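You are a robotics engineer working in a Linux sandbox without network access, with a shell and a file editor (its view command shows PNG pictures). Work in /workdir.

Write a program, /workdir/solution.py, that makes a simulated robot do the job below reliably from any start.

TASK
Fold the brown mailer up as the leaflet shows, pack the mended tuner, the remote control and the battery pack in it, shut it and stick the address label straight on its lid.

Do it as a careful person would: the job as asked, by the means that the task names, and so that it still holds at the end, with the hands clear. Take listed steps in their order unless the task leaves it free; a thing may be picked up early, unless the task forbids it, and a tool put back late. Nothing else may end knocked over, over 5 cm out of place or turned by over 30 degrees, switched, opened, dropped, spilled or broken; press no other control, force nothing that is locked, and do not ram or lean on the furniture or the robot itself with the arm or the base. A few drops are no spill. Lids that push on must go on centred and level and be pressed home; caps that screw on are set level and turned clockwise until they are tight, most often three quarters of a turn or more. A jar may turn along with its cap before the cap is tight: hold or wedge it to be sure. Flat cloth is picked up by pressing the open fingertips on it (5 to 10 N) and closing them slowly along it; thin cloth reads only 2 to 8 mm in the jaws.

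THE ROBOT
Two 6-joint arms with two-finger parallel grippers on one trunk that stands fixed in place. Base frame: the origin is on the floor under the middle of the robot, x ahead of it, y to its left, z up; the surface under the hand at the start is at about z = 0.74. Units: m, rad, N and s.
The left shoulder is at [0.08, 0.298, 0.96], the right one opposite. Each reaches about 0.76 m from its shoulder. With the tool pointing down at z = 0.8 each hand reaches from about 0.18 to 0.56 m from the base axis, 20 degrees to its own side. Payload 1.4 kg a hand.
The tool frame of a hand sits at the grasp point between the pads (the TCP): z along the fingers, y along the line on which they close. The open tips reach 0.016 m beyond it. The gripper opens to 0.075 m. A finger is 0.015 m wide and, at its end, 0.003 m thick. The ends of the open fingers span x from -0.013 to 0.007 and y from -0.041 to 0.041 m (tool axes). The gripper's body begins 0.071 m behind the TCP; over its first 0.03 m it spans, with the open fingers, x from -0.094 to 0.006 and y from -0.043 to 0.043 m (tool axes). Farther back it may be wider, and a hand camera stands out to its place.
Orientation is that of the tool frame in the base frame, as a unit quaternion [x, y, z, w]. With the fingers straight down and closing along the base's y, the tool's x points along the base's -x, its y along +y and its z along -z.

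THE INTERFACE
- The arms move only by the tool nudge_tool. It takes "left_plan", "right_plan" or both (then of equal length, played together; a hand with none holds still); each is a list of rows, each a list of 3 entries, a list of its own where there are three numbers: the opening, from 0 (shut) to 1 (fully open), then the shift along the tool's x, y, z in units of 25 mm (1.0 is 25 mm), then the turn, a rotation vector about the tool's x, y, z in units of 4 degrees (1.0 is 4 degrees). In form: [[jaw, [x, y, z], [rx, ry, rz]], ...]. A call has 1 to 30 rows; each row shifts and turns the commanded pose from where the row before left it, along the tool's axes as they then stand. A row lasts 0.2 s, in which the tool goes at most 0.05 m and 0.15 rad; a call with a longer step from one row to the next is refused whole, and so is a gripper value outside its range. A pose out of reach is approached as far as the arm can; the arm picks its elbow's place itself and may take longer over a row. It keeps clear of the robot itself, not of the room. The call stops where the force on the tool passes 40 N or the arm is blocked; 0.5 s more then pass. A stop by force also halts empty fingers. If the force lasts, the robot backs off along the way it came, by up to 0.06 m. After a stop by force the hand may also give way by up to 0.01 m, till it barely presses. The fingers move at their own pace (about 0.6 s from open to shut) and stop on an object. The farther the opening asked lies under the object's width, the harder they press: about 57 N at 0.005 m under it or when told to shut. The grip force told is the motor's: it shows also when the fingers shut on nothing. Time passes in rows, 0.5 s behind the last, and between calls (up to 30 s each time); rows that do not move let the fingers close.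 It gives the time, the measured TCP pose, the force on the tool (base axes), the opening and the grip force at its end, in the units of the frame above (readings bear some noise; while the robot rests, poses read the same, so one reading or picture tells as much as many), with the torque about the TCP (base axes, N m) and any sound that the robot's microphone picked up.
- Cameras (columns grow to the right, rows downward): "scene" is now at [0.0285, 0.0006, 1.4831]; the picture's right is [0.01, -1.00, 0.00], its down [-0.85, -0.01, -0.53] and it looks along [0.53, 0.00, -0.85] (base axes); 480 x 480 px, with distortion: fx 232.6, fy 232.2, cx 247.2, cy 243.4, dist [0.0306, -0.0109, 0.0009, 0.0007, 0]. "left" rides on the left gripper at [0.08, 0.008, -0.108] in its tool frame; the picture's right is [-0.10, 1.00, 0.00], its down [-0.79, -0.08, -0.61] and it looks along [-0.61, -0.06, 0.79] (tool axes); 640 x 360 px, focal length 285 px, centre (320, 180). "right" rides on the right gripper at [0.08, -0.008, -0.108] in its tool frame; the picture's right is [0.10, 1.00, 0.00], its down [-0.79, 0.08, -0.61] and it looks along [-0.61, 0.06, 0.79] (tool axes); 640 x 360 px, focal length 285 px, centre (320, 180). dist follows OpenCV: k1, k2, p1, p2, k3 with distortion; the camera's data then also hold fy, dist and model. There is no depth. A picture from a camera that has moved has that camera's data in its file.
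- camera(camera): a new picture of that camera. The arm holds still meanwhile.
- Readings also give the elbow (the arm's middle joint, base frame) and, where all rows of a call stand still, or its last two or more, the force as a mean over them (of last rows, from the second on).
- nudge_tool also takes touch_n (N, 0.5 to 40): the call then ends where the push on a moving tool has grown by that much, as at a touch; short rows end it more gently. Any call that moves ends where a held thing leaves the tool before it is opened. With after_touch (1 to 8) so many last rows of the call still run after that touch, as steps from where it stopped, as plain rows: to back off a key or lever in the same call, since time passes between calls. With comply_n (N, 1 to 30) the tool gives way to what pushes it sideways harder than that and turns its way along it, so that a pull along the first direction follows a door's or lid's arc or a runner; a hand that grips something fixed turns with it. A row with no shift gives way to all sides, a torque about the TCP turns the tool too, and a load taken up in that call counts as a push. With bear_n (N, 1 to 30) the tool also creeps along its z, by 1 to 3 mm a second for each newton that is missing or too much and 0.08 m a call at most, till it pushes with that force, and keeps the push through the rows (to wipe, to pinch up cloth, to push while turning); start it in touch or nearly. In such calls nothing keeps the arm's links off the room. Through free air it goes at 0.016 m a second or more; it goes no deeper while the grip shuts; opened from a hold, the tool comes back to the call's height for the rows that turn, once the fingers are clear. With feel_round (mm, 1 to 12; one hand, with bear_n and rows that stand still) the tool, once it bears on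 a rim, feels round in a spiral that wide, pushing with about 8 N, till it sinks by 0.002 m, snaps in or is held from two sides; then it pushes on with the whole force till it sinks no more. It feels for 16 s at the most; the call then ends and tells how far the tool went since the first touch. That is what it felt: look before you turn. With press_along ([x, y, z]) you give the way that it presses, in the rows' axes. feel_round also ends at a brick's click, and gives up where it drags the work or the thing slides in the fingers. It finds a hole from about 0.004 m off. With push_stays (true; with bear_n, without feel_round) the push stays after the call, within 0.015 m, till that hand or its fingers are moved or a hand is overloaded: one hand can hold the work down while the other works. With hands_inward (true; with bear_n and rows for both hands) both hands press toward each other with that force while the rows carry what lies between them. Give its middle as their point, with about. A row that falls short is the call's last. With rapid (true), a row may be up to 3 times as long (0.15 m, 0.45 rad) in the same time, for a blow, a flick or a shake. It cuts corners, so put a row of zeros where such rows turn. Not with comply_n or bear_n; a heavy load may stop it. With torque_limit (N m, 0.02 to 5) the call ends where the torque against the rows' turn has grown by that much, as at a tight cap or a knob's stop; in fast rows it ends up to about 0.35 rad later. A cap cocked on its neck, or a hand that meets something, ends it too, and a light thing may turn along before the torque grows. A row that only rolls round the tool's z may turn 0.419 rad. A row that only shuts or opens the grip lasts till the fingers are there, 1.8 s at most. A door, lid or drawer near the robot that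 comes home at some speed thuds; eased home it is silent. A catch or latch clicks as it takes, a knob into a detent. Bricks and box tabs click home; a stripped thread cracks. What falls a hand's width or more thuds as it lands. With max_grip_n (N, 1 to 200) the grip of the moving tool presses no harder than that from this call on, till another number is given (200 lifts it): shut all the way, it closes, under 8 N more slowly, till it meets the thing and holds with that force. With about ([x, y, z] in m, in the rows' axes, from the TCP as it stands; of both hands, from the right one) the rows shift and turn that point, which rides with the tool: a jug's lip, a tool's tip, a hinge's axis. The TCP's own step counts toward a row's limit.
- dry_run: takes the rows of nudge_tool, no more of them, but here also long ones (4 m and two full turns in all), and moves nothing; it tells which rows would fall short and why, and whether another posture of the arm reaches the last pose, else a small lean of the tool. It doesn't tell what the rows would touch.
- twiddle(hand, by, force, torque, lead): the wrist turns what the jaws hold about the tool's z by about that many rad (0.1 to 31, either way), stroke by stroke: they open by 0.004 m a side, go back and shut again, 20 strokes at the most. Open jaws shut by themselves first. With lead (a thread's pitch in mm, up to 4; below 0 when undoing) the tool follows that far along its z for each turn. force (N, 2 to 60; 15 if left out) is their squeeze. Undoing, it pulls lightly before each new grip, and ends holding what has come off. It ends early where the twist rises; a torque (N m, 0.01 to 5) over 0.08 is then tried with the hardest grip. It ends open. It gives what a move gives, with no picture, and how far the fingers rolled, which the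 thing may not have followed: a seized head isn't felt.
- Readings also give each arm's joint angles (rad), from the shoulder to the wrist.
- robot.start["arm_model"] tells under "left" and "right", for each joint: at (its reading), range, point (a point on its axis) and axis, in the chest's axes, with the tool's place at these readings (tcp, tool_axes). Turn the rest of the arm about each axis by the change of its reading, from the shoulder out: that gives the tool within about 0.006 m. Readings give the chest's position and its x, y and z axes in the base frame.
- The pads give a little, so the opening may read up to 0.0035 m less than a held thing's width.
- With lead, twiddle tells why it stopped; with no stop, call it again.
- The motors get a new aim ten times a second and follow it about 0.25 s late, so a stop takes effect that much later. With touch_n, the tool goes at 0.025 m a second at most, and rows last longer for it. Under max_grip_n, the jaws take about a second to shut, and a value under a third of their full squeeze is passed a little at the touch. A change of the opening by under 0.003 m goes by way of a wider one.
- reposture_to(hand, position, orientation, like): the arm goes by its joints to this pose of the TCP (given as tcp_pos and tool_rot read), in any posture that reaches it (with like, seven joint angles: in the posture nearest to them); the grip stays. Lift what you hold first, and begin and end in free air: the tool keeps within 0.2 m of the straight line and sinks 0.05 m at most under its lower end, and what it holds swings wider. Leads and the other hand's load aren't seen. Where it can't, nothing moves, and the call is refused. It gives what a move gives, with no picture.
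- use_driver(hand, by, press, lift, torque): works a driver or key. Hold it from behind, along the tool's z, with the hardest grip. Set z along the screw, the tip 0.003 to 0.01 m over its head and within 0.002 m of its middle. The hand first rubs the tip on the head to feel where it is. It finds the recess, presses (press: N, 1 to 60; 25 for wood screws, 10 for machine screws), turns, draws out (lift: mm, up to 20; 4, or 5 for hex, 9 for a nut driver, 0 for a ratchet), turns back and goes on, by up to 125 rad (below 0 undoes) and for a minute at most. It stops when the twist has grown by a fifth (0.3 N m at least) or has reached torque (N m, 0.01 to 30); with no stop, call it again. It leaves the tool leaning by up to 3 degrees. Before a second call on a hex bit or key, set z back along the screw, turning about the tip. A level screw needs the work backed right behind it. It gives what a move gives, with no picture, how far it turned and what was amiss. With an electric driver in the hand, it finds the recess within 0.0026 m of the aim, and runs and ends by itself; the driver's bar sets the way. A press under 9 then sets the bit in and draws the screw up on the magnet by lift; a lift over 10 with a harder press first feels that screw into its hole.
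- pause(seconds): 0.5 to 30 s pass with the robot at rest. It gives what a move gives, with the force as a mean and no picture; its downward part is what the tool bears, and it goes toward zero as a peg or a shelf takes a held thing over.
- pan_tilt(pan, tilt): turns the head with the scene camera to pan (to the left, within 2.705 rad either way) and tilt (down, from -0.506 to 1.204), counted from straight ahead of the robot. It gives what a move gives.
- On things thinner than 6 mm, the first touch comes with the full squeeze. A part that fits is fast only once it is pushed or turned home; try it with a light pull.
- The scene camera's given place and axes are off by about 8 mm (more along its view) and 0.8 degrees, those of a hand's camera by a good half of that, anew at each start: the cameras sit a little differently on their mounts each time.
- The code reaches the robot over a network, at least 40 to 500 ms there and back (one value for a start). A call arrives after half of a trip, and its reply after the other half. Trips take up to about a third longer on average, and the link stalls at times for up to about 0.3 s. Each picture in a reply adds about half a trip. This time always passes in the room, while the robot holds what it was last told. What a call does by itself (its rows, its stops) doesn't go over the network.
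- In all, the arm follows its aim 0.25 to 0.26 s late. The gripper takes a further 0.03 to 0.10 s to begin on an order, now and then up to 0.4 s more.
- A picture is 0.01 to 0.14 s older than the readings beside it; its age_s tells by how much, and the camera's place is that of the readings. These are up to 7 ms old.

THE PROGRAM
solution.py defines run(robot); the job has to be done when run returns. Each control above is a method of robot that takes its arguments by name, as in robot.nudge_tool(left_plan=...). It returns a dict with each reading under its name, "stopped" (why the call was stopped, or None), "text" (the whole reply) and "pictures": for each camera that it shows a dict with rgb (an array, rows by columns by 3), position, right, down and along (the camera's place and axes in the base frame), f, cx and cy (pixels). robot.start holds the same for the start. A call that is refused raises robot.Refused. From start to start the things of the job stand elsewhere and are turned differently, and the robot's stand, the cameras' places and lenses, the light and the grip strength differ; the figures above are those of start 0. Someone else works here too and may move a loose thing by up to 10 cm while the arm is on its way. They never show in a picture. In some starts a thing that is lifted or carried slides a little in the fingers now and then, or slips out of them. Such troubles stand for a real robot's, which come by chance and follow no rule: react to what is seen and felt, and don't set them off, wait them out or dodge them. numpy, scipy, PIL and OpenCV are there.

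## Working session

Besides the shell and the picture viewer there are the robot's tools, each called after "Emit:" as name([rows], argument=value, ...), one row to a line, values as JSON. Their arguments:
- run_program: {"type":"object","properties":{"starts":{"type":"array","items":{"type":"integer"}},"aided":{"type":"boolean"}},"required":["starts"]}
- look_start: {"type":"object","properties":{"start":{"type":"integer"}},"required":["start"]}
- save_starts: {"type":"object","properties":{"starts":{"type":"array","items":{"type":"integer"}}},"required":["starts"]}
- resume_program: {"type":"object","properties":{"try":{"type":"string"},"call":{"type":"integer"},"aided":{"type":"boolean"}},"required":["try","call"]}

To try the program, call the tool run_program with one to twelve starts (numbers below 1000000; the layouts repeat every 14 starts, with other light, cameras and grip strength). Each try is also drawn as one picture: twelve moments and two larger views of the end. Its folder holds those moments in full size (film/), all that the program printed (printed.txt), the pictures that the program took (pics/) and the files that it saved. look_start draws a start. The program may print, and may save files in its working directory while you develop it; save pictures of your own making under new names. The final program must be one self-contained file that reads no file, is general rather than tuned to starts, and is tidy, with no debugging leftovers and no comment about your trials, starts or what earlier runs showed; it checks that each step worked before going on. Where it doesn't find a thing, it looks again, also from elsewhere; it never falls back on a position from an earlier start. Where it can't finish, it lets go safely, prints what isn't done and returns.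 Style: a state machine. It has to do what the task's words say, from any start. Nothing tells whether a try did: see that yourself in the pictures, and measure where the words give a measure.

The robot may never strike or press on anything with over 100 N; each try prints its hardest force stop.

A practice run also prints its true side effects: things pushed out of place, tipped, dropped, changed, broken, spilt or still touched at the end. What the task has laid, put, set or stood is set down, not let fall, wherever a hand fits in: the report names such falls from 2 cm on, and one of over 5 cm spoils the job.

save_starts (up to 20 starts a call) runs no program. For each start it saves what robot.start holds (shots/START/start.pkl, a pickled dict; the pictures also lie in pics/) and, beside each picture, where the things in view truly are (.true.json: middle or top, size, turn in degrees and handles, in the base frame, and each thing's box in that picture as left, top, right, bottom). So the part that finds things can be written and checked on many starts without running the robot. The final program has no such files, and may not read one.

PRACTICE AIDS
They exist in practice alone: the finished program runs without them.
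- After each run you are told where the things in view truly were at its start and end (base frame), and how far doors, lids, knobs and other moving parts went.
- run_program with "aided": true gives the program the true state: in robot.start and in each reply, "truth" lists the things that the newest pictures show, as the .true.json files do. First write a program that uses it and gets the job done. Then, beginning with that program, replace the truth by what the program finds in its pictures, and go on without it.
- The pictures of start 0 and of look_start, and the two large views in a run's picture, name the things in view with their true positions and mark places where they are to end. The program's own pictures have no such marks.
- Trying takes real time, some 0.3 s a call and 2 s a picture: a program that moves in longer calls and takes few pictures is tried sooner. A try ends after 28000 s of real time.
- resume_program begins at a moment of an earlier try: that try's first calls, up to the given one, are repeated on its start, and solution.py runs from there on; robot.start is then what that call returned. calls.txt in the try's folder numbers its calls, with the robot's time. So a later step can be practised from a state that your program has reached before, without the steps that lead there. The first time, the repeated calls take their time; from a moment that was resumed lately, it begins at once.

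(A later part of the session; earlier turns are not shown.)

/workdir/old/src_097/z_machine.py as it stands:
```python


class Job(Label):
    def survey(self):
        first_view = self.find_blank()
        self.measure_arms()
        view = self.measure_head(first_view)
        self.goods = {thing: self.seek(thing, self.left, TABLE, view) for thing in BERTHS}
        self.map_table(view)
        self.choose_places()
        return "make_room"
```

```bash
cd /workdir && cat src/g_walls.py src/h_sides.py
```

```text
# ---------------------------------------------------------------- the back and front walls

ONE_CARD = (0.0014, 0.0045)  # what the jaws read on one layer of card
SET_WALL = 54  # a wall that rests steeper than this has been bent far over
WALL_SWING = ((15, 32, -22), (30, 28, -15), (50, 22, -5), (70, 10, 14), (86, 0, 30))  # back wall, wing and slant of the fingers


def holds(arm, widths):
    return widths[0] < arm.width < widths[1]


class Walls(Bench):
    wall_is_set = False

    def side_is_up(self, arm):
        return self.folds["outer", arm.side] > 20

    def by_wing(self, arm, back, lid, wing, slant, jaw=0.0, push=(0, 0, 0), out=0.0, u=0.192):
        """A pinch on the hand's own wing of the lid, the fingers slanting toward the wall."""
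        s, out = arm.side, out - 0.014
        pose = self.on(("wing", s), {"back": back, "lid": lid, ("wing", s): wing},
                       (u + out * sind(slant), s * (0.135 + out * cosd(slant)), CARD / 2), ori(-s * (90 + slant), 90, -s * 90), jaw)
        return pose.but(push=self.box.R @ vec(*push))

    def at_wing_edge(self, tilt, deg, along=0.0, down=0.0, beyond=0.0, above=0.0):
        """The left hand's outer finger against the edge of its wing, bent by deg, pushing along the card."""
        ray, normal = vec(0, cosd(deg), sind(deg)), vec(0, -sind(deg), cosd(deg))
        push = crease_moment(deg, 0.114) / 0.065 * normal * (along > 0) - along * ray - down * Z
        return {self.left: self.at(vec(0.208, 0.092, 0.002 + above) + (0.065 + beyond) * ray, rot(X, -tilt) @ ori(0, 18), JAW_MAX, push, 1)}

    def on_flat_lid(self):
        return self.at((0.195, -0.025, 0.005), ori(45, 33))

    def square_blank(self):
        self.drag(self.flat_place, 0.05, 0.11, 0.004)
        return "bend_wing"

    def bend_wing(self):
        """The right hand holds the lid down. The left one lifts the wing's edge by friction, till a fingertip fits under it."""
        left, right = self.both
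        edge = self.at_wing_edge
        self.move({right: self.on_flat_lid().but(0.05 * Z), **edge(10, 0, beyond=0.01, above=0.06)}, speed=0.2)
        self.locate(LEFT_WING)
        self.hold_down(right, self.on_flat_lid(), 14)
        for force in (8, 9, 7, 8, 10, 6) * 2:
            if self.folds[LEFT_WING] > 4:
                break
            self.move(edge(10, 0, beyond=0.008, above=0.025), edge(10, 0, beyond=0.006, above=0.01))
            self.move(edge(10, 0, beyond=0.006), speed=0.02)
            self.move(*[edge(10, 0, along, down) for along, down in ((1, 0), (1, 7), (2, 0), (2, 7), (force - 1, 5), (force, 2))], speed=0.04)
            self.move(edge(10, 15, force), edge(8, 34, force))
            slipped = (left.goal.p - left.now.p) @ self.box.R[:, 1] > 0.015
            self.move(edge(10, 16, 3.0), edge(10, 16, beyond=0.012))
            if slipped:
                self.locate(LEFT_WING)
            else:
                self.folds[LEFT_WING] = 6
        require(self.folds[LEFT_WING] > 4, "the wing's edge could not be lifted from the table")
        if self.folds[LEFT_WING] < 17:
            self.move(edge(22, 0, beyond=0.005, above=0.012))
            self.move(edge(22, 0, beyond=0.002), speed=0.02)
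            self.move(edge(22, 0, 2, beyond=-0.002), edge(22, 12, 4, beyond=-0.003, above=-0.008), speed=0.04, rest=0)
            self.move(edge(20, 35, 3, above=-0.012), edge(15, 62, 1, above=-0.02), speed=0.07)
            self.move(edge(15, 30, beyond=0.015))
            self.folds[LEFT_WING] = 27
        return "take_wing"

    def take_wing(self):
        left, right = self.both
        self.move({left: self.by_wing(left, 0, 0, 35, -25, 0.04, out=0.05)}, speed=0.2)
        self.locate(LEFT_WING)
        require(self.folds[LEFT_WING] > 15, "the wing does not stay bent")
        bent = max(35, self.folds[LEFT_WING])
        self.move({left: self.by_wing(left, 0, 0, bent, -25, 0.04, out=0.045).but(-0.015 * Z)})
        self.move({left: self.by_wing(left, 0, 0, bent, -25, 0.03, out=0.02).but(-0.003 * Z)},
                  {left: self.by_wing(left, 0, 0, bent, -25, 0.012).but(0.002 * Z)}, speed=0.05)
        self.move({left: self.by_wing(left, 0, 0, 35, -25)}, speed=0.03, rest=6, max_grip_n=25)
        require(holds(left, ONE_CARD), "the wing is not between the fingers")
        self.folds[LEFT_WING] = 33
        self.let_up(right)
        return "raise_back_wall"

    def retake_wing(self):
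        """The left hand takes its wing where the half-raised back wall holds it in the air."""
        left = self.left

        def round_wing(jaw, out=0.0):
            back, lid = self.folds["back"], self.folds["lid"]
            slant = np.interp(back + lid, *np.transpose(WALL_SWING)[::2])
            return {left: self.by_wing(left, back, lid, max(self.folds[LEFT_WING], 44 - 0.8 * (back + lid)), slant, jaw, out=out)}

        self.wall_is_set = self.folds["back"] > SET_WALL
        if not self.wall_is_set:
            self.drag(Frame(self.flat_place.o + 0.02 * X, 0), 0.0, 0.11, 0.004)
        self.move({left: self.at((0.02, 0.24, 0.17), ori(-70, 45), 0.05)}, round_wing(0.05, 0.06), speed=0.15)
        self.locate("back", "lid", LEFT_WING)
        self.move(round_wing(0.05, 0.05), round_wing(0.03), speed=0.06)
        self.grip([left], 0.0, 25, rest=6)
        require(holds(left, ONE_CARD), "the wing is not between the fingers")
        return "set_back_wall" if self.wall_is_set else "raise_back_wall"

    def raise_back_wall(self):
        """The left hand swings lid and wall up by the wing while the right one holds the floor."""
        left, right = self.both

        def on_floor():
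            return self.at((-0.015, 0.04, 0.005), ori(55, 32))

        self.move({right: on_floor().but(0.03 * Z)}, speed=0.2)
        self.hold_down(right, on_floor(), 14)
        self.move(*[{left: self.by_wing(left, back, min(10, back / 3), wing, slant, push=1.8 * vec(-sind(back), 0, cosd(back)))}
                    for back, wing, slant in WALL_SWING if back > self.folds["back"]], speed=0.06, max_grip_n=12)
        self.move({left: self.by_wing(left, 84, 3, 0, 30, push=(-1.5, 0, -4))}, max_grip_n=60, rest=3)
        require(holds(left, ONE_CARD), "the wing slipped from the fingers")
        self.folds.update({"back": 82, "lid": 5, LEFT_WING: 2})
        self.let_up(right)
        return "set_back_wall"

    def set_back_wall(self):
        """Held by both wings the wall is bent far over, to stay up, and the lid a little back, out of the sides' way."""
        left, right = self.both

        def wings(back, lid, push=(0, 0, 0)):
            return {left: self.by_wing(left, back, lid, min(lid, 0), 30, push=push), right: self.by_wing(right, back, lid, 0, max(24, 0.29 * (back + lid)), push=push)}

        def open_at(out):
            return {right: self.by_wing(right, self.folds["back"], self.folds["lid"], 0, 28, 0.06, out=out)}

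        self.move({right: self.at((-0.03, -0.1, 0.1), ori(55, 35, 30), 0.06)}, open_at(0.06), speed=0.15)
        self.locate("back")
        self.move(open_at(0.05), open_at(0), speed=0.08)
        self.grip([right], 0.0, 60, rest=5)
        require(all(holds(arm, ONE_CARD) for arm in self.both), "a wing is not between the fingers")
        self.move(wings(80, 0))
        if not self.wall_is_set:
            self.box = Frame([0.405, *self.fold_place.o[1:]], self.fold_place.yaw)
            self.move(wings(80, 0), speed=0.06)
            self.folds["back"] = 72
            self.locate("back")
            self.move(wings(85, 3, (-1.5, 0, -5)), wings(100, 8, (-2, 0, -5)), wings(118, 6, (-1.5, 0, -3.5)), wings(136, 7, (-1, 0, -2.8)), speed=0.06, rest=4)
            self.move(wings(130, -26, (-1, 0, -4)), speed=0.05, rest=3)
            self.move(wings(110, -10, (-1, 0, -2)), wings(88, -6), speed=0.06)
        self.box = self.fold_place
        self.move(wings(88, -6, (0.4, 0, 0)), speed=0.06)
        self.move({left: self.by_wing(left, 86, -7, 0, 30, 0.06)}, rest=4, max_grip_n=200)
        self.move({left: self.by_wing(left, 88, -7, 0, 25, 0.06, out=0.052)}, {left: self.at((-0.03, 0.17, 0.15), ori(-75, 40), JAW_MAX)}, speed=0.15)
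        self.folds.update({"back": 84, "lid": -7, LEFT_WING: -3})
        return "raise_front_wall"

    def raise_front_wall(self):
        """The right hand lifts its side of the mailer by the wing, so that the left one can take the front wall and turn it up."""
        left, right = self.both

        def lifted(deg, down=0.0):
            pose, pivot, turn = self.by_wing(right, 87, -6, 0, 23), self.box.out((0, 0.16, 0)), rot(self.box.R[:, 0], -deg)
            return {right: Pose(pivot + turn @ (pose.p - pivot), turn @ pose.R, 0.0, -down * Z)}

        def under(u, z, tilt, jaw=JAW_MAX):
            return {left: self.at((u, 0.035, z), rot(Y, -tilt) @ ori(-90, 38), jaw, finger=-1)}

        def wall_at(deg, jaw=0.0, down=0.0, radius=0.044):
            v, pitch = (0.07, 15) if self.side_is_up(left) else (0.04, 38)
            return {left: self.at((-0.064 - radius * cosd(deg), v, 0.002 + radius * sind(deg)), rot(Y, deg - 90) @ ori(-90, pitch), jaw, -down * Z)}

        self.move(under(-0.16, 0.11, 15), speed=0.2)
        self.locate("front", "back")
        if self.folds["front"] > 28:
            self.move(wall_at(max(40, self.folds["front"]), 0.05, radius=0.09), {**lifted(0, 3), **wall_at(48, 0.03)}, speed=0.06)
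        else:
            self.move(lifted(0), lifted(20), speed=0.06)
            self.move(under(-0.165, 0.055, 18), under(-0.158, 0.022, 26), speed=0.08)
            self.move(under(-0.114, 0.022, 42), speed=0.06)
            self.move({**lifted(9), **under(-0.104, 0.027, 42, 0.05)}, {**lifted(0, 3), **under(-0.098, 0.032, 42, 0.02)}, speed=0.05)
        self.move(wall_at(48), rest=4, max_grip_n=40)
        require(holds(left, (ONE_CARD[0], 0.01)), "the front wall is not between the fingers")
        self.move(wall_at(60, down=2), wall_at(75, down=3), wall_at(92, down=4), speed=0.06, max_grip_n=200)
        require(holds(left, (ONE_CARD[0], 0.01)), "the front wall slipped from the fingers")
        self.move({right: self.by_wing(right, 80, -6, 0, 23, 0.07)}, rest=3)
        self.move({right: self.by_wing(right, 82, -6, 10, 23, 0.07, out=0.055)}, {right: self.at((0.01, -0.19, 0.13), ori(70, 48, 20), 0.06)}, speed=0.15)
        self.folds.update({"front": 86, "back": 71})
        self.locate("front", "back")
        require(self.folds["back"] > SET_WALL, "the back wall does not stay up")
        if not self.lies_at(self.fold_place):
            self.slide([left], self.fold_place)
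        self.bear_on(left, 8)
        return "hold_right_ears"


# ---------------------------------------------------------------- the ears and the side walls

THREE_CARDS = (0.007, 0.0115)
EAR_PUSH = {  # where an ear is pushed, and the fingers' lean and pitch by the ear's angle
    "front": (-0.104, {-10: (46, 24), 60: (56, 22), 120: (62, 12), 165: (66, 3)}),
    "back": (0.095, {-10: (46, 15), 30: (56, 15), 90: (63, 20), 135: (67, 26), 165: (67, 31)})}


def sideways(s, lean, pitch):
    """Fingers pitched forward and leaned so that they point in from the side s."""
    return rot(X, -s * lean) @ ori(0, pitch)


def rolled(s, outer, over):
    """The folds of a side whose top and inner wall together have come over by an angle."""
    return {("outer", s): outer, ("top", s): min(over, 95), ("inner", s): max(over - 95, 0)}


class Sides(Walls):
    @property
    def rolling_hand(self):
        """The hand whose side is the next to be finished, if any."""
        return next((arm for arm in self.both if ("outer", arm.side) not in self.fast), None)

    def beside(self, arm, u, v, z, lean, pitch, jaw=0.0, push=(0, 0, 0)):
        return {arm: self.at((u, arm.side * v, z), sideways(arm.side, lean, pitch), jaw, push)}

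    def astride(self, arm, jaw=0.0, down=0.0, lean=0.0, up=0.0, u=-0.038, pitch=38):
        """The fingers deep on both sides of the hand's own side of the mailer, the palm's edge on its top."""
        s, R = arm.side, ori(0, pitch)
        tip = vec(u, -s * 0.003, 0.069) + R @ vec(-0.006, 0, 0.077 - up)
        return {arm: self.at(s * 0.103 * Y + rot(X, -s * lean) @ tip, rot(X, -s * 1.15 * lean) @ R, jaw, -down * Z)}

    def by_wall(self, arm, jaw=0.0, down=0.0, lean=0.0, up=0.0):
        """A pinch on the middle of the hand's own finished side wall."""
        s = arm.side
        return {arm: self.at(vec(0.01, s * 0.104, up) + rot(X, -s * lean) @ vec(0, -s * 0.0045, 0.028), rot(X, -s * 1.1 * lean) @ ori(0, 38), jaw, -down * Z)}

    def on_ear(self, arm, wall, deg, load=1.0, radius=0.041):
        s, (u, leans) = arm.side, EAR_PUSH[wall]
        turn, shift = placement((wall + " ear", s), {wall: self.folds[wall], (wall + " ear", s): deg})
        R = sideways(s, *[np.interp(deg, list(leans), column) for column in zip(*leans.values())])
        return {arm: self.at(turn @ vec(u, s * (0.1005 + radius), -0.005) + shift, R, 0.0, load * crease_moment(deg, 0.067) / radius * turn[:, 2])}

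    def fold_ear(self, arm, wall, to=174):
        """An ear is folded in; it springs back by about half."""
        ear, rest = (wall + " ear", arm.side), 0.53 * (to - 8)
        for _ in range(2):
            now = self.folds[ear]
            if now > rest - 10:
                return
            self.move(self.beside(arm, 0.0, 0.18, 0.07, 50, 15), self.on_ear(arm, wall, now - 15, 0, 0.08), self.on_ear(arm, wall, now - 30, 0, 0.075), speed=0.15)
            self.locate("back")
            self.move(self.on_ear(arm, wall, now - 30, 0))
            self.move(*[self.on_ear(arm, wall, deg) for deg in np.linspace(now, to, 9)], speed=0.07)
            self.move(*[self.on_ear(arm, wall, deg, load) for deg, load in zip(np.linspace(to, rest - 35, 6), (0.8, 0.6, 0.3, 0, 0, 0))])
            self.folds[ear] = rest
            self.locate(ear)
        require(self.folds[ear] > rest - 18, "an ear does not stay folded")

    def hold_right_ears(self):
        """The right hand folds its ears in and takes both between its fingers, which holds the two walls up."""
        left, right = self.both
        self.fold_ear(right, "front")
        self.fold_ear(right, "back", 130)
        self.move(self.beside(right, -0.005, 0.17, 0.08, 45, 25), self.beside(right, -0.01, 0.13, 0.105, 10, 35, 0.07), self.beside(right, -0.01, 0.112, 0.105, 0, 38, 0.07))
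        self.locate("back")
        self.move(self.beside(right, 0.03, 0.11, 0.036, 0, 50, 0.07), speed=0.08)
        self.move(self.beside(right, 0.032, 0.1, 0.032, 0, 50, 0.007), rest=3, speed=0.012)
        self.move(self.astride(right, 0.007, pitch=52), self.astride(right, 0.007, 6, pitch=54), speed=0.025)
        self.move({left: left.goal.but(jaw=0.04)}, rest=4, max_grip_n=200)
        self.move({left: left.goal.but(self.box.R @ vec(0, 0.03, 0.06))})
        return "square_back_wall"

    def square_back_wall(self):
        """The left hand pulls the lid upright by its wing; then the right one clamps its ears."""
        left, right = self.both

        def round_wing(back, jaw, out=0.0, wing=20):
            return {left: self.by_wing(left, back, self.folds["lid"], wing, 18, jaw, out=out)}

        self.move({left: self.at((-0.02, 0.17, 0.14), ori(-70, 45), 0.06)}, round_wing(self.folds["back"], 0.06, 0.055), speed=0.15)
        self.locate("front", "back")
        require(self.folds["front"] > 78, "the front wall fell back")
        self.move(round_wing(self.folds["back"], 0.06, 0.045), round_wing(self.folds["back"], 0.06, wing=12), speed=0.08)
        self.move(round_wing(92, 0.006, wing=0), speed=0.04, rest=2)
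        self.folds["back"] = 89
        for _ in range(3):
            self.locate("back")
            if self.folds["back"] > 87:
                break
            self.move({left: left.goal.but(-0.12 * cosd(self.folds["back"]) * self.box.R[:, 0])}, speed=0.04)
        self.move(self.astride(right, 0.007, 8), speed=0.025)
        self.grip([right], 0.0)
        require(holds(right, ONE_CARD), "the ears are not between the fingers")
        self.move({**self.astride(right, down=9), **round_wing(89, 0.05, wing=3)}, rest=3)
        self.move(round_wing(89, 0.05, 0.055), {left: self.at((0.0, 0.19, 0.15 if self.side_is_up(left) else 0.11), ori(-70, 50, -30))}, speed=0.15)
        self.locate("front", "back")
        require(min(self.folds["front"], self.folds["back"]) > 80, "the ears do not hold the walls up")
        return "raise_side"

    def raise_side(self):
        """With the ears in, the holding hand tips the mailer so that the other one gets under the side, and raises it."""
        arm = self.rolling_hand
        s = arm.side

        def hold(lean):
            return self.astride(self.right, down=9, lean=lean) if arm is self.left else self.by_wall(self.left, down=4 if lean else 12, lean=lean)

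        def on_outer(deg, lean, radius, load=1.0):
            turn, shift = placement(("outer", s), {("outer", s): deg})
            return {arm: self.at(turn @ vec(-0.01, s * (0.103 + radius), -0.004) + shift, sideways(s, lean, 22), 0.0, load * 0.14 / radius * turn[:, 2])}

        if self.side_is_up(arm):
            self.move(self.beside(arm, 0.02, 0.26, 0.15, 35, 20), self.beside(arm, 0.0, 0.24, 0.06, 60, 22), on_outer(28, 65, 0.075, 0))
            self.move(on_outer(55, 70, 0.06, 0), speed=0.06)
            self.folds["outer", s] = 54
            return "roll_side"
        self.fold_ear(arm, "front")
        self.fold_ear(arm, "back")
        self.move(self.beside(arm, 0.0, 0.18, 0.085, 45, 20), self.beside(arm, 0.03, 0.268, 0.1, 28, 20))
        self.locate()
        self.move(hold(14), speed=0.05)
        self.move(self.beside(arm, 0.03, 0.268, 0.05, 28, 20), self.beside(arm, 0.02, 0.225, 0.048, 40, 22), speed=0.06)
        self.move({**hold(10), **self.beside(arm, 0.0, 0.185, 0.042, 58, 22)}, {**hold(0), **on_outer(42, 68, 0.065)}, speed=0.05)
        self.folds["outer", s] = 38
        self.locate(("outer", s))
        require(self.side_is_up(arm), "the finger did not get under the side")
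        self.move(on_outer(58, 68, 0.06), on_outer(75, 70, 0.056), on_outer(88, 70, 0.056), speed=0.05)
        self.move(on_outer(55, 70, 0.06, 0), speed=0.06)
        self.folds["outer", s] = 54
        return "roll_side"

    def roll_side(self):
        """One finger leads the inner wall over and down; the other one backs the outer wall, and the two close on them."""
        arm, self.clicks = self.rolling_hand, 0
        s = arm.side

        def lead(outer, over, radius, lean, force):
            turn, shift = placement(("inner", s), rolled(s, outer, over))
            return {arm: self.at(turn @ vec(-0.016, s * (0.1833 + radius), -0.002) + shift, sideways(s, lean, 24), 0.06, force * turn[:, 2], -s)}

        def span(over, below, radius):
            inside = folded(("inner", s), rolled(s, 90, over), (-0.01, s * (0.1833 + radius), -CARD / 2))
            outside = folded(("outer", s), rolled(s, 90, over), (-0.01, s * (0.1766 - below), 0))
            gap = outside - inside
            lean = np.degrees(np.arctan2(-gap[2], s * gap[1]))
            return {arm: self.at((inside + outside) / 2, sideways(s, lean, 22), np.linalg.norm(gap), -2 * Z)}

        self.move(lead(52, 0, 0.035, 72, 0), speed=0.06, rest=2)
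        self.locate(("outer", s))
        self.move(lead(70, 0, 0.036, 72, 1), lead(90, 0, 0.036, 72, 2), lead(90, 35, 0.038, 68, 3), lead(90, 70, 0.042, 45, 3), speed=0.05)
        self.folds.update({("outer", s): 90, ("top", s): 60, ("inner", s): max(12, self.folds["inner", s])})
        self.locate(("top", s))
        self.move(span(95, 0.022, 0.045), span(120, 0.026, 0.048), speed=0.04, max_grip_n=40)
        self.move(span(150, 0.035, 0.048), span(180, 0.045, 0.045), speed=0.04)
        self.grip([arm], 0.0, 40)
        require(holds(arm, THREE_CARDS), "the inner wall did not come down against the ears")
        self.folds.update({("top", s): 90, ("inner", s): 90})
        return "latch_side"

    def retake_side(self):
        self.take_wall(self.rolling_hand)
        return "latch_side"

    def latch_side(self):
        """The palm presses the rolled side down till its tabs click into the floor, at last with the other hand off, so that the walls can settle."""
        arm = self.rolling_hand

        def clicks_under(force):
            self.move(self.astride(arm, 0.013, force, u=-0.028), speed=0.04)
            self.grip([arm], 0.0, 40)
            self.grip([arm], 0.013, rest=4)
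            return self.clicks >= 2

        self.grip([arm], 0.011)
        self.locate()
        self.move(self.astride(arm, 0.011, up=0.02, u=-0.028), speed=0.05)
        self.move(self.astride(arm, 0.011, u=-0.028), self.astride(arm, 0.011, 6, u=-0.028), speed=0.025)
        latched = any(clicks_under(force) for force in (11, 14))
        self.leave_wall(self.other(arm))
        require(latched or any(clicks_under(force) for force in (14, 17, 20, 22, 22)), "the side's tabs did not click home")
        self.move(self.astride(arm, 0.013, u=-0.028, up=0.004), speed=0.05)
        self.leave_wall(arm)
        return "finish_side"

    def finish_side(self):
        arm = self.rolling_hand
        self.fast |= {"front": 85} | {(name, arm.side): 90 for name in ("front ear", "back ear", "outer", "top", "inner")}
        return "change_sides" if arm is self.left else "turn_tray"

    def change_sides(self):
        """The left hand holds the mailer by its finished side."""
        left = self.left
        self.take_wall(left)
        self.move(self.by_wall(left, up=0.002))
        self.slide([left], self.second_place)
        self.move(self.by_wall(left, down=12))
        self.locate(("front ear", -1), ("back ear", -1))
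        return "raise_side"

    def take_wall(self, arm):
        def above(share):
            return {arm: self.by_wall(arm, 0.045)[arm].but(share * self.box.R @ vec(-0.02, 0, 0.075))}

        self.move(above(1), speed=0.18)
        self.locate()
        self.move(above(0.8), self.by_wall(arm, 0.03), speed=0.08)
        self.grip([arm], 0.0)
        require(holds(arm, THREE_CARDS), "the side wall is not between the fingers")

    def leave_wall(self, arm):
        self.let_go([arm], 0.04)
        self.move({arm: arm.goal.but(self.box.R @ vec(-0.025, 0, 0.085))}, speed=0.08)
```

```bash
cd /workdir && cat src/i_goods.py src/z_machine.py
```

```text
# ---------------------------------------------------------------- making room and packing

BERTHS = {TUNER: (0.029, 0.023, -15), BATTERY: (0.029, -0.057, -15), REMOTE: (-0.031, 0.0, 9)}  # u, v and the hand's lean
PITCHES = sorted(range(-30, 46, 5), key=lambda pitch: abs(pitch - 19))
BLANK_ZONES = (((-0.15, -0.175), (0.34, 0.175)), ((-0.078, -0.267), (0.078, 0.267)))
FOLDING_ZONE = ((-0.12, -0.3), (0.19, 0.275))
TRAY_ZONE = ((-0.12, -0.3), (0.14, 0.2))
HANDY_PLACE = Frame([0.48, 0.33, TABLE], 0)  # for the left hand
PACKING_SPACE = ((-0.058, -0.088), (0.07, 0.088))  # what the lid's flaps leave free


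def in_zone(frame, zone, points):
    local = frame.into(points)[..., :2]
    return ((local > zone[0]) & (local < zone[1])).all(-1)


def footprint(thing, frame, ends=0.0, sides=0.0):
    """Points all over a thing's base, with margins."""
    return frame.out(np.mgrid[-1:1:7j, -1:1:5j, 0:1].reshape(3, -1).T * [thing.length / 2 + ends, thing.width / 2 + sides, 0])


def gripped_width(thing, turn):
    return thing.length if turn % 180 else thing.width


def round_thing(thing, frame, turn, pitch):
    """The open fingers on both sides of a thing."""
    return Pose(frame.o + (0.004 + 0.006 * abs(sind(pitch))) * Z, ori(frame.yaw + turn, pitch), min(JAW_MAX, gripped_width(thing, turn) + 0.026))


def before(pose):
    """The pose from which the hand's camera sees what the fingers are about to take."""
    return pose.but(pose.R @ vec(0.01, 0, -0.07) + 0.015 * Z, JAW_MAX)


def at_berth(thing, box, pitch):
    u, v, lean = BERTHS[thing]
    z = CARD + 0.004 + 0.006 * sind(pitch) + thing.width / 2 * abs(sind(lean))
    return Pose(box.out([u, v, z]), box.R @ rot(Y, lean) @ ori(-90, pitch))


class Goods(Sides):
    def __init__(self, robot):
        super().__init__(robot)
        self.goods = dict.fromkeys(BERTHS)  # where each one lies that is not yet packed
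        self.carried, self.trail = None, []  # what the left hand has taken, and the poses by which it has come since

    def map_table(self, view):
        """Keeps the places on the table's level where there is no room: all but wood, card and the goods."""
        points = grid_round(Frame([0.5, 0, TABLE], 0), 0.65, 0.005)
        taken = view.warp(points, colour_layers(view)["solid"]) >= 0
        for thing, frame in self.goods.items():
            taken &= outside_by(frame, thing, points) > 0.02
        self.taken = points[ndimage.binary_opening(taken, iterations=2)]

    def choose_places(self):
        """The mailer is folded as far to the right as the things there allow."""
        x, y, _ = self.taken.T
        side = np.clip(y[(x > 0.3) & (x < 0.52) & (y < self.box.o[1])].max(initial=-1) + 0.285, -0.05, 0.12)
        depth = x[(x > 0.5) & (np.abs(y - side) < 0.1)].min(initial=1) - 0.345
        self.flat_place = Frame([min(np.clip(self.box.o[0], 0.33, 0.36), max(depth, 0.3)), side, TABLE], 0)
        self.fold_place = Frame([0.44, side, TABLE], 55 * side)
        self.second_place = Frame([0.435, min(side + 0.08, 0.17), TABLE], 0)
        self.closing_place = Frame([0.425, max(side - 0.05, 0), TABLE], 60 * max(side - 0.05, 0))
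        packing, labelling = vec(0.42, max(side - 0.07, -0.05), TABLE), vec(0.45, max(side - 0.12, -0.06), TABLE)
        self.packing_place = Frame(packing, self.left.bearing(packing) + 83)
        self.labelling_place = Frame(labelling, self.right.bearing(labelling) - 10)

    def seek(self, thing, arm, level, view=None):
        """A thing's frame as the head sees it or, failing that, as a hand sees it from several places."""
        frame, match = find_thing(view or self.look(), thing, Frame([0.5, arm.side * 0.2, level], 0), 0.42)
        for x, y in (frame.o[:2], (0.33, 0), (0.62, 0), (0.45, arm.side * 0.5)):
            if match > 1.15:
                break
            spot = vec(np.clip(x, 0.25, 0.7), arm.side * np.clip(arm.side * y, arm.side * self.box.o[1] + 0.33, 0.5), level)
            self.move({arm: self.viewpoint(arm, spot, 0, -15, 0, 0.3)}, speed=0.18)
            frame, match = find_thing(self.look(arm), thing, Frame(spot, 0), 0.25)
        require(match > 1.15, f"the {thing.name} is not to be seen")
        return frame

    # -- planning

    def grasps(self, thing, frame, turns=(0, 180), pitches=PITCHES):
        """The turns and pitches with which the left hand reaches a thing."""
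        for pitch in pitches:
            for turn in turns:
                pose = round_thing(thing, frame, turn, pitch)
                facing = abs(wrap(frame.yaw + turn - self.left.bearing(frame.o))) < 100
                if facing and gripped_width(thing, turn) < 0.06 and self.left.reaches(pose) and self.left.reaches(pose.but(0.05 * Z)):
                    yield turn, pitch

    def packing_pitches(self, thing, box):
        """For each pitch with which a thing may be taken, the one with which it is laid into the mailer."""
        poses = {pitch: at_berth(thing, box, pitch) for pitch in PITCHES if 10 <= pitch <= 35}
        possible = [pitch for pitch, pose in poses.items() if self.left.reaches(pose) and self.left.reaches(pose.but(0.09 * Z))]
        nearest = {pitch: min(possible, key=lambda other: abs(other - pitch), default=25) for pitch in PITCHES}
        return {pitch: other for pitch, other in nearest.items() if thing.length * abs(sind(other - pitch)) < 0.012}

    def free_spots(self, thing, zones):
        """Frames on the table where a thing can wait and be taken again, the handiest first."""
        room = KDTree(np.vstack([self.taken] + [footprint(other, frame) for other, frame in self.goods.items() if other is not thing]))
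        spots = []
        for point in grid_round(HANDY_PLACE, 0.22, 0.01).reshape(-1, 3):
            if room.query(point)[0] < 0.025 or any(in_zone(*zone, point) for zone in zones):
                continue
            for turn in (0, -20, 20, -45, 45):
                frame = Frame(point, self.left.bearing(point) + turn)
                gap = room.query(footprint(thing, frame, 0.0, 0.01))[0].min()
                if gap > 0.01 and not any(in_zone(*zone, footprint(thing, frame, 0.002, 0.002)).any() for zone in zones):
                    spots.append((abs(point[0] - 0.5) + 0.002 * abs(turn) - 6 * min(gap, 0.03), frame))
        return [frame for _, frame in sorted(spots, key=lambda spot: spot[0])]

    def plan_parking(self, thing, grasps, zones):
        """One of the grasps of a thing, a spot outside some zones where it can be taken for packing, and the pose that sets it down there; or None."""
        pitches = list(self.packing_pitches(thing, self.packing_place))
        spots = self.free_spots(thing, zones)
        for handy in (True, False):
            for spot in spots[:40] + spots[40::1 + len(spots) // 80]:
                grasp = next((grasp for turn, pitch in grasps for grasp in self.grasps(thing, spot, (turn, turn + 180), [pitch])), None)
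                if grasp and (not handy or any(self.grasps(thing, spot, pitches=pitches))):
                    return next(one for one in grasps if one[1] == grasp[1] and (one[0] - grasp[0]) % 180 == 0), spot, round_thing(thing, spot, *grasp)
        return None

    # -- handling

    def pick_up(self, thing, turn, pitch):
        """Takes a thing if it still lies where it was seen; tells whether it did."""
        left, expected = self.left, self.goods[thing]
        self.move({left: before(round_thing(thing, expected, turn, pitch))}, speed=0.18)
        frame, match = find_thing(self.look(left), thing, expected, 0.12)
        if match > 1.15 and np.linalg.norm(frame.o - expected.o) < 0.025 and abs(frame.yaw - expected.yaw) < 15:
            pose, width = round_thing(thing, frame, turn, pitch), gripped_width(thing, turn)
            self.move({left: pose.but(0.035 * Z)}, {left: pose.but(0.02 * Z)}, speed=0.08)
            self.move({left: pose}, speed=0.025)
            self.grip([left], 0.0)
            if holds(left, (width - 0.007, width + 0.005)):
                self.carried, self.trail = thing, [pose]
                self.carry(pose.but(0.06 * Z), speed=0.1)
                return True
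            self.grip([left], pose.jaw)
            self.let_up(left, 0.06)
        self.seek_again(thing)
        return False

    def seek_again(self, thing):
        self.move({self.left: self.parked(self.left)}, speed=0.2)
        self.goods[thing] = self.seek(thing, self.left, TABLE)

    def carry(self, *poses, speed=0.15):
        self.move(*[{self.left: pose.but(jaw=0.0)} for pose in poses], speed=speed)
        self.trail += poses
        require(self.left.width > 0.01, f"the {self.carried.name} slipped from the fingers")

    def set_down(self, pose, above):
        left = self.left
        self.carry(above)
        self.carry(pose.toward(above, 0.15), speed=0.08)
        self.move({left: pose.but(jaw=0.0)}, speed=0.025)
        self.grip([left], left.width + 0.007)
        self.carried = None
        self.move({left: above.but(jaw=left.goal.jaw)}, speed=0.1)

    def take_back(self):
        """The left hand goes back the way it came, and lays down what it may still hold."""
        first, above, *rest = self.trail
        try:
            self.carry(*rest[::-1], above, speed=0.1)
            self.set_down(first, above)
        finally:
            self.carried = None

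    def shove(self, pose, by, height=0.06):
        """The shut fingers press on a thing and drag it along."""
        left = self.left
        self.move({left: pose.but(height * Z)}, speed=0.18)
        self.hold_down(left, pose, 3)
        self.move({left: pose.but(by, push=unit(by) - 3 * Z)}, speed=0.05)
        self.let_up(left, height)

    def draw_near(self, thing):
        """A thing that lies where the hand cannot take it is dragged by its near end."""
        left, frame = self.left, self.goods[thing]
        by = 0.12 * unit(HANDY_PLACE.o - frame.o)
        end = max(footprint(thing, frame, -0.015, -thing.width / 2), key=by.dot) + thing.height * Z
        pose = next(filter(left.reaches, [Pose(end, ori(left.bearing(end) - 10, pitch, 90)) for pitch in (*PITCHES, 50, 55, 60)]), None)
        require(pose, f"the {thing.name} is out of reach")
        self.shove(pose, by)
        self.seek_again(thing)

    def move_aside(self, thing, zones):
        """Tries to lay a thing down outside some zones; tells whether there was a way to try."""
        grasps = list(self.grasps(thing, self.goods[thing], (0, 180, 90, 270)))
        plan = grasps and self.plan_parking(thing, grasps, zones)
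        if plan:
            grasp, spot, pose = plan
            if self.pick_up(thing, *grasp):
                self.set_down(pose, pose.but(0.06 * Z))
                self.goods[thing] = spot
        return bool(plan)

    def make_room(self):
        """Goods that lie where the blank is slid or the hands work low are moved aside."""
        zones = [(self.box.toward(self.flat_place, share), zone) for share in np.linspace(0, 1, 5) for zone in BLANK_ZONES]
        zones.append((Frame(self.fold_place.o, 0), FOLDING_ZONE))
        for thing in (REMOTE, TUNER, BATTERY):
            if any(in_zone(*zone, footprint(thing, self.goods[thing])).any() for zone in zones) and self.move_aside(thing, zones):
                return "make_room"
        return "square_blank"

    def carry_tray(self, goal):
        """The right hand slides the open mailer to a frame by its side wall."""
        right = self.right
        for _ in range(3):
            if self.lies_at(goal, 0.015, 5):
                return
            self.take_wall(right)
            self.move(self.by_wall(right, up=0.002))
            self.slide([right], goal)
            self.catch_up([right])
            self.leave_wall(right)
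            self.locate(within=0.2)
        require(self.lies_at(goal, 0.025, 8), "the mailer could not be slid into place")

    def leave_tray(self):
        self.move({self.right: self.at((-0.04, -0.22, 0.13), ori(0, 38), 0.04)}, {self.right: self.parked(self.right)}, speed=0.2)

    def turn_tray(self):
        """The mailer is turned so that the left hand reaches in beside the upright lid."""
        self.move({self.left: self.at((-0.04, 0.22, 0.13), ori(0, 38), 0.04)}, {self.left: self.parked(self.left)}, speed=0.2)
        self.carry_tray(self.packing_place)
        self.leave_tray()
        return "pack"

    def way_in(self):
        """Poses by which the left hand gets round the lid's wing."""
        return [self.at((0.1, 0.31, 0.1), ori(-60, 5), JAW_MAX), self.at((-0.01, 0.25, 0.125), ori(-80, 5), JAW_MAX)]

    def pack(self):
        left = self.left
        self.move({left: self.parked(left)}, speed=0.2)
        thing = next(iter(self.goods), None)
        if thing is None:
            return "bend_lid_wings"
        self.goods[thing] = self.seek(thing, left, TABLE)
        pitches = self.packing_pitches(thing, self.box)
        grasp = next(self.grasps(thing, self.goods[thing], pitches=list(pitches)), None)
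        if grasp is None:
            if not self.move_aside(thing, [(self.box, TRAY_ZONE)]):
                self.draw_near(thing)
        elif self.pick_up(thing, *grasp):
            self.carry(*self.way_in())
            self.locate()
            berth = at_berth(thing, self.box, pitches[grasp[1]])
            self.set_down(berth, berth.but(self.box.R @ vec(-0.5 * BERTHS[thing][0], 0, 0.105)))
            return "check_inside"
        return "pack"

    def find_inside(self, thing):
        """A thing's frame on the mailer's floor as the left hand sees it, or None."""
        left = self.left
        self.move({left: self.viewpoint(left, self.box.out((-0.01, -0.06, 0)), -7, -15, 0, 0.3)})
        frame, match = find_thing(self.look(left), thing, Frame(self.box.out(CARD * Z), self.box.yaw - 90), 0.08)
        return frame if match > 0.7 else None

    def reach_in(self):
        """What has slipped from the fingers may lie in the mailer."""
        self.move(*[{self.left: pose} for pose in self.way_in()], speed=0.2)
        return "check_inside"

    def check_inside(self):
        """A thing that lies in the mailer is packed, once it has been dragged out of the flaps' way."""
        thing = next(iter(self.goods))
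        frame = self.find_inside(thing)
        if frame:
            del self.goods[thing]
        for _ in range(2):
            if not frame or in_zone(self.box, PACKING_SPACE, footprint(thing, frame)).all():
                break
            outline, top = [self.box.into(footprint(thing, frame, inset, inset))[:, :2] for inset in (0, -0.013)]
            ways = np.clip(outline, *PACKING_SPACE) - outline
            worst = np.linalg.norm(ways, axis=1).argmax()
            u, v = np.clip(top[worst], (-0.045, -0.065), (0.04, 0.07))
            self.shove(self.at((u, v, CARD + thing.height), rot(Y, -350 * u) @ ori(-90, 20 - 150 * v)),
                       self.box.R @ vec(*ways[worst] + 0.008 * unit(ways[worst]), 0), 0.09)
            frame = self.find_inside(thing)
        self.move(*[{self.left: pose} for pose in self.way_in()[::-1]], speed=0.2)
        return "pack"


# ---------------------------------------------------------------- the state machine
# Each state is a method that gives the name of the next one. A state that fails leads to release and assess,
# which go back to the state that fits what is seen.

MOST_VISITS, MOST_FAILURES, MOST_FAILURES_IN_ALL = 20, 5, 14
CARRYING_PANELS = ("front", "back", "lid", *[(name, s) for name in ("outer", "top") for s in (1, -1)])


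class Job(Label):
    surveyed = False

    def step(self, state):
        self.visits[state] += 1
        try:
            require(self.visits[state] <= MOST_VISITS, "it gets no further")
            return getattr(self, state)()
        except (Failed, ValueError, self.robot.Refused) as trouble:
            print(f"{state}: {trouble}")
        self.failures[state] += 1
        if state == "give_up":
            return "done"
        return "release" if self.failures[state] < MOST_FAILURES and sum(self.failures.values()) < MOST_FAILURES_IN_ALL else "give_up"

    def survey(self):
        first_view = self.find_blank()
        self.measure_arms()
        view = self.measure_head(first_view)
        self.goods = {thing: self.seek(thing, self.left, TABLE, view) for thing in BERTHS}
        self.map_table(view)
        self.choose_places()
        self.surveyed = True
        return "make_room"

    def release(self):
        """The hands ease off, let go of all but the label, back away and park."""
        for arm in self.both:
            arm.aim_is_reading(self.reply)
            arm.q_goal, arm.goal = arm.q.copy(), arm.now
        self.agree_on_aims()
        if self.carried:
            with suppress(Failed):
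                self.take_back()
        jaws = {arm: 0.0 if self.peeled_from and arm is self.right else min(arm.width + 0.025, JAW_MAX) for arm in self.both}
        away = [arm for arm in self.both if np.linalg.norm(arm.goal.p - self.parked(arm).p) > 0.05]
        if away:
            self.move({arm: arm.goal.but(jaw=jaws[arm]) for arm in away}, rest=4, lead=0, max_grip_n=200)
            self.move(*[{arm: arm.goal.but(up * Z - 0.08 * arm.goal.R[:, 2]) for arm in away} for up in (0.005, 0.04)], speed=0.06)
            self.move({arm: self.parked(arm).but(jaw=jaws[arm]) for arm in away})
        return "check_feeder" if self.peeled_from else "assess" if self.surveyed else "survey"

    def assess(self):
        """All cameras look how far the mailer is folded, now that its panels are free to spring back."""
        sprung = {panel: min(deg, 75 if panel in WINGS or "ear" in panel[0] else 45) for panel, deg in self.folds.items()}
        guesses = [dict(self.folds), sprung, {**sprung, "back": min(self.folds["back"], 70)}]
        with suppress(Failed):
            self.match_mailer({}, guesses)
        turn = 60 - 12 * ((self.visits["assess"] - 1) % 3)
        self.move({arm: Pose(self.box.o + (-0.04, arm.side * 0.27, 0.17), ori(-arm.side * turn, 25), JAW_MAX) for arm in self.both}, speed=0.2)
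        self.match_mailer(dict.fromkeys(CARRYING_PANELS, 50), guesses)
        self.match_mailer({panel: 8 if panel in CARRYING_PANELS else 70 for panel in HINGED}, [self.folds])
        self.park()
        return self.folding_state() if self.rolling_hand else self.closing_state()

    def folding_state(self):
        arm, folds = self.rolling_hand, self.folds
        if folds["outer", arm.side] > 80 and folds["top", arm.side] + folds["inner", arm.side] > 150:
            return "finish_side" if self.clicks >= (2 if self.failures["latch_side"] < 2 else 1) else "retake_side"
        if arm is self.right:
            return "change_sides"
        return "retake_wing" if folds["back"] + folds["lid"] > 12 else "make_room"

    def closing_state(self):
        if self.goods:
            return "reach_in" if self.lies_at(self.packing_place, 0.025, 8) else "turn_tray"
        if self.is_shut():
            return "finish_lid"
        if self.folds["lid"] < 54:
            return "bend_lid_wings"
        return "return_to_lid" if folded("tuck", self.folds, 0.329 * X)[0] > -0.075 else "lift_lid"

    def give_up(self):
        self.release()
        return "done"

    def left_undone(self):
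        if self.rolling_hand:
            yield "the mailer is not folded up"
        for thing in self.goods:
            yield f"the {thing.name} is not packed"
        if "lid" not in self.fast:
            yield "the lid is not shut"
        if not self.label_is_straight:
            yield "the address label is not stuck straight on the lid"


def run(robot):
    job, state = Job(robot), "survey"
    while state != "done":
        state = job.step(state)
    undone = list(job.left_undone())
    print("Not done: " + "; ".join(undone) if undone else "The mailer is folded, packed, shut and labelled.")
```

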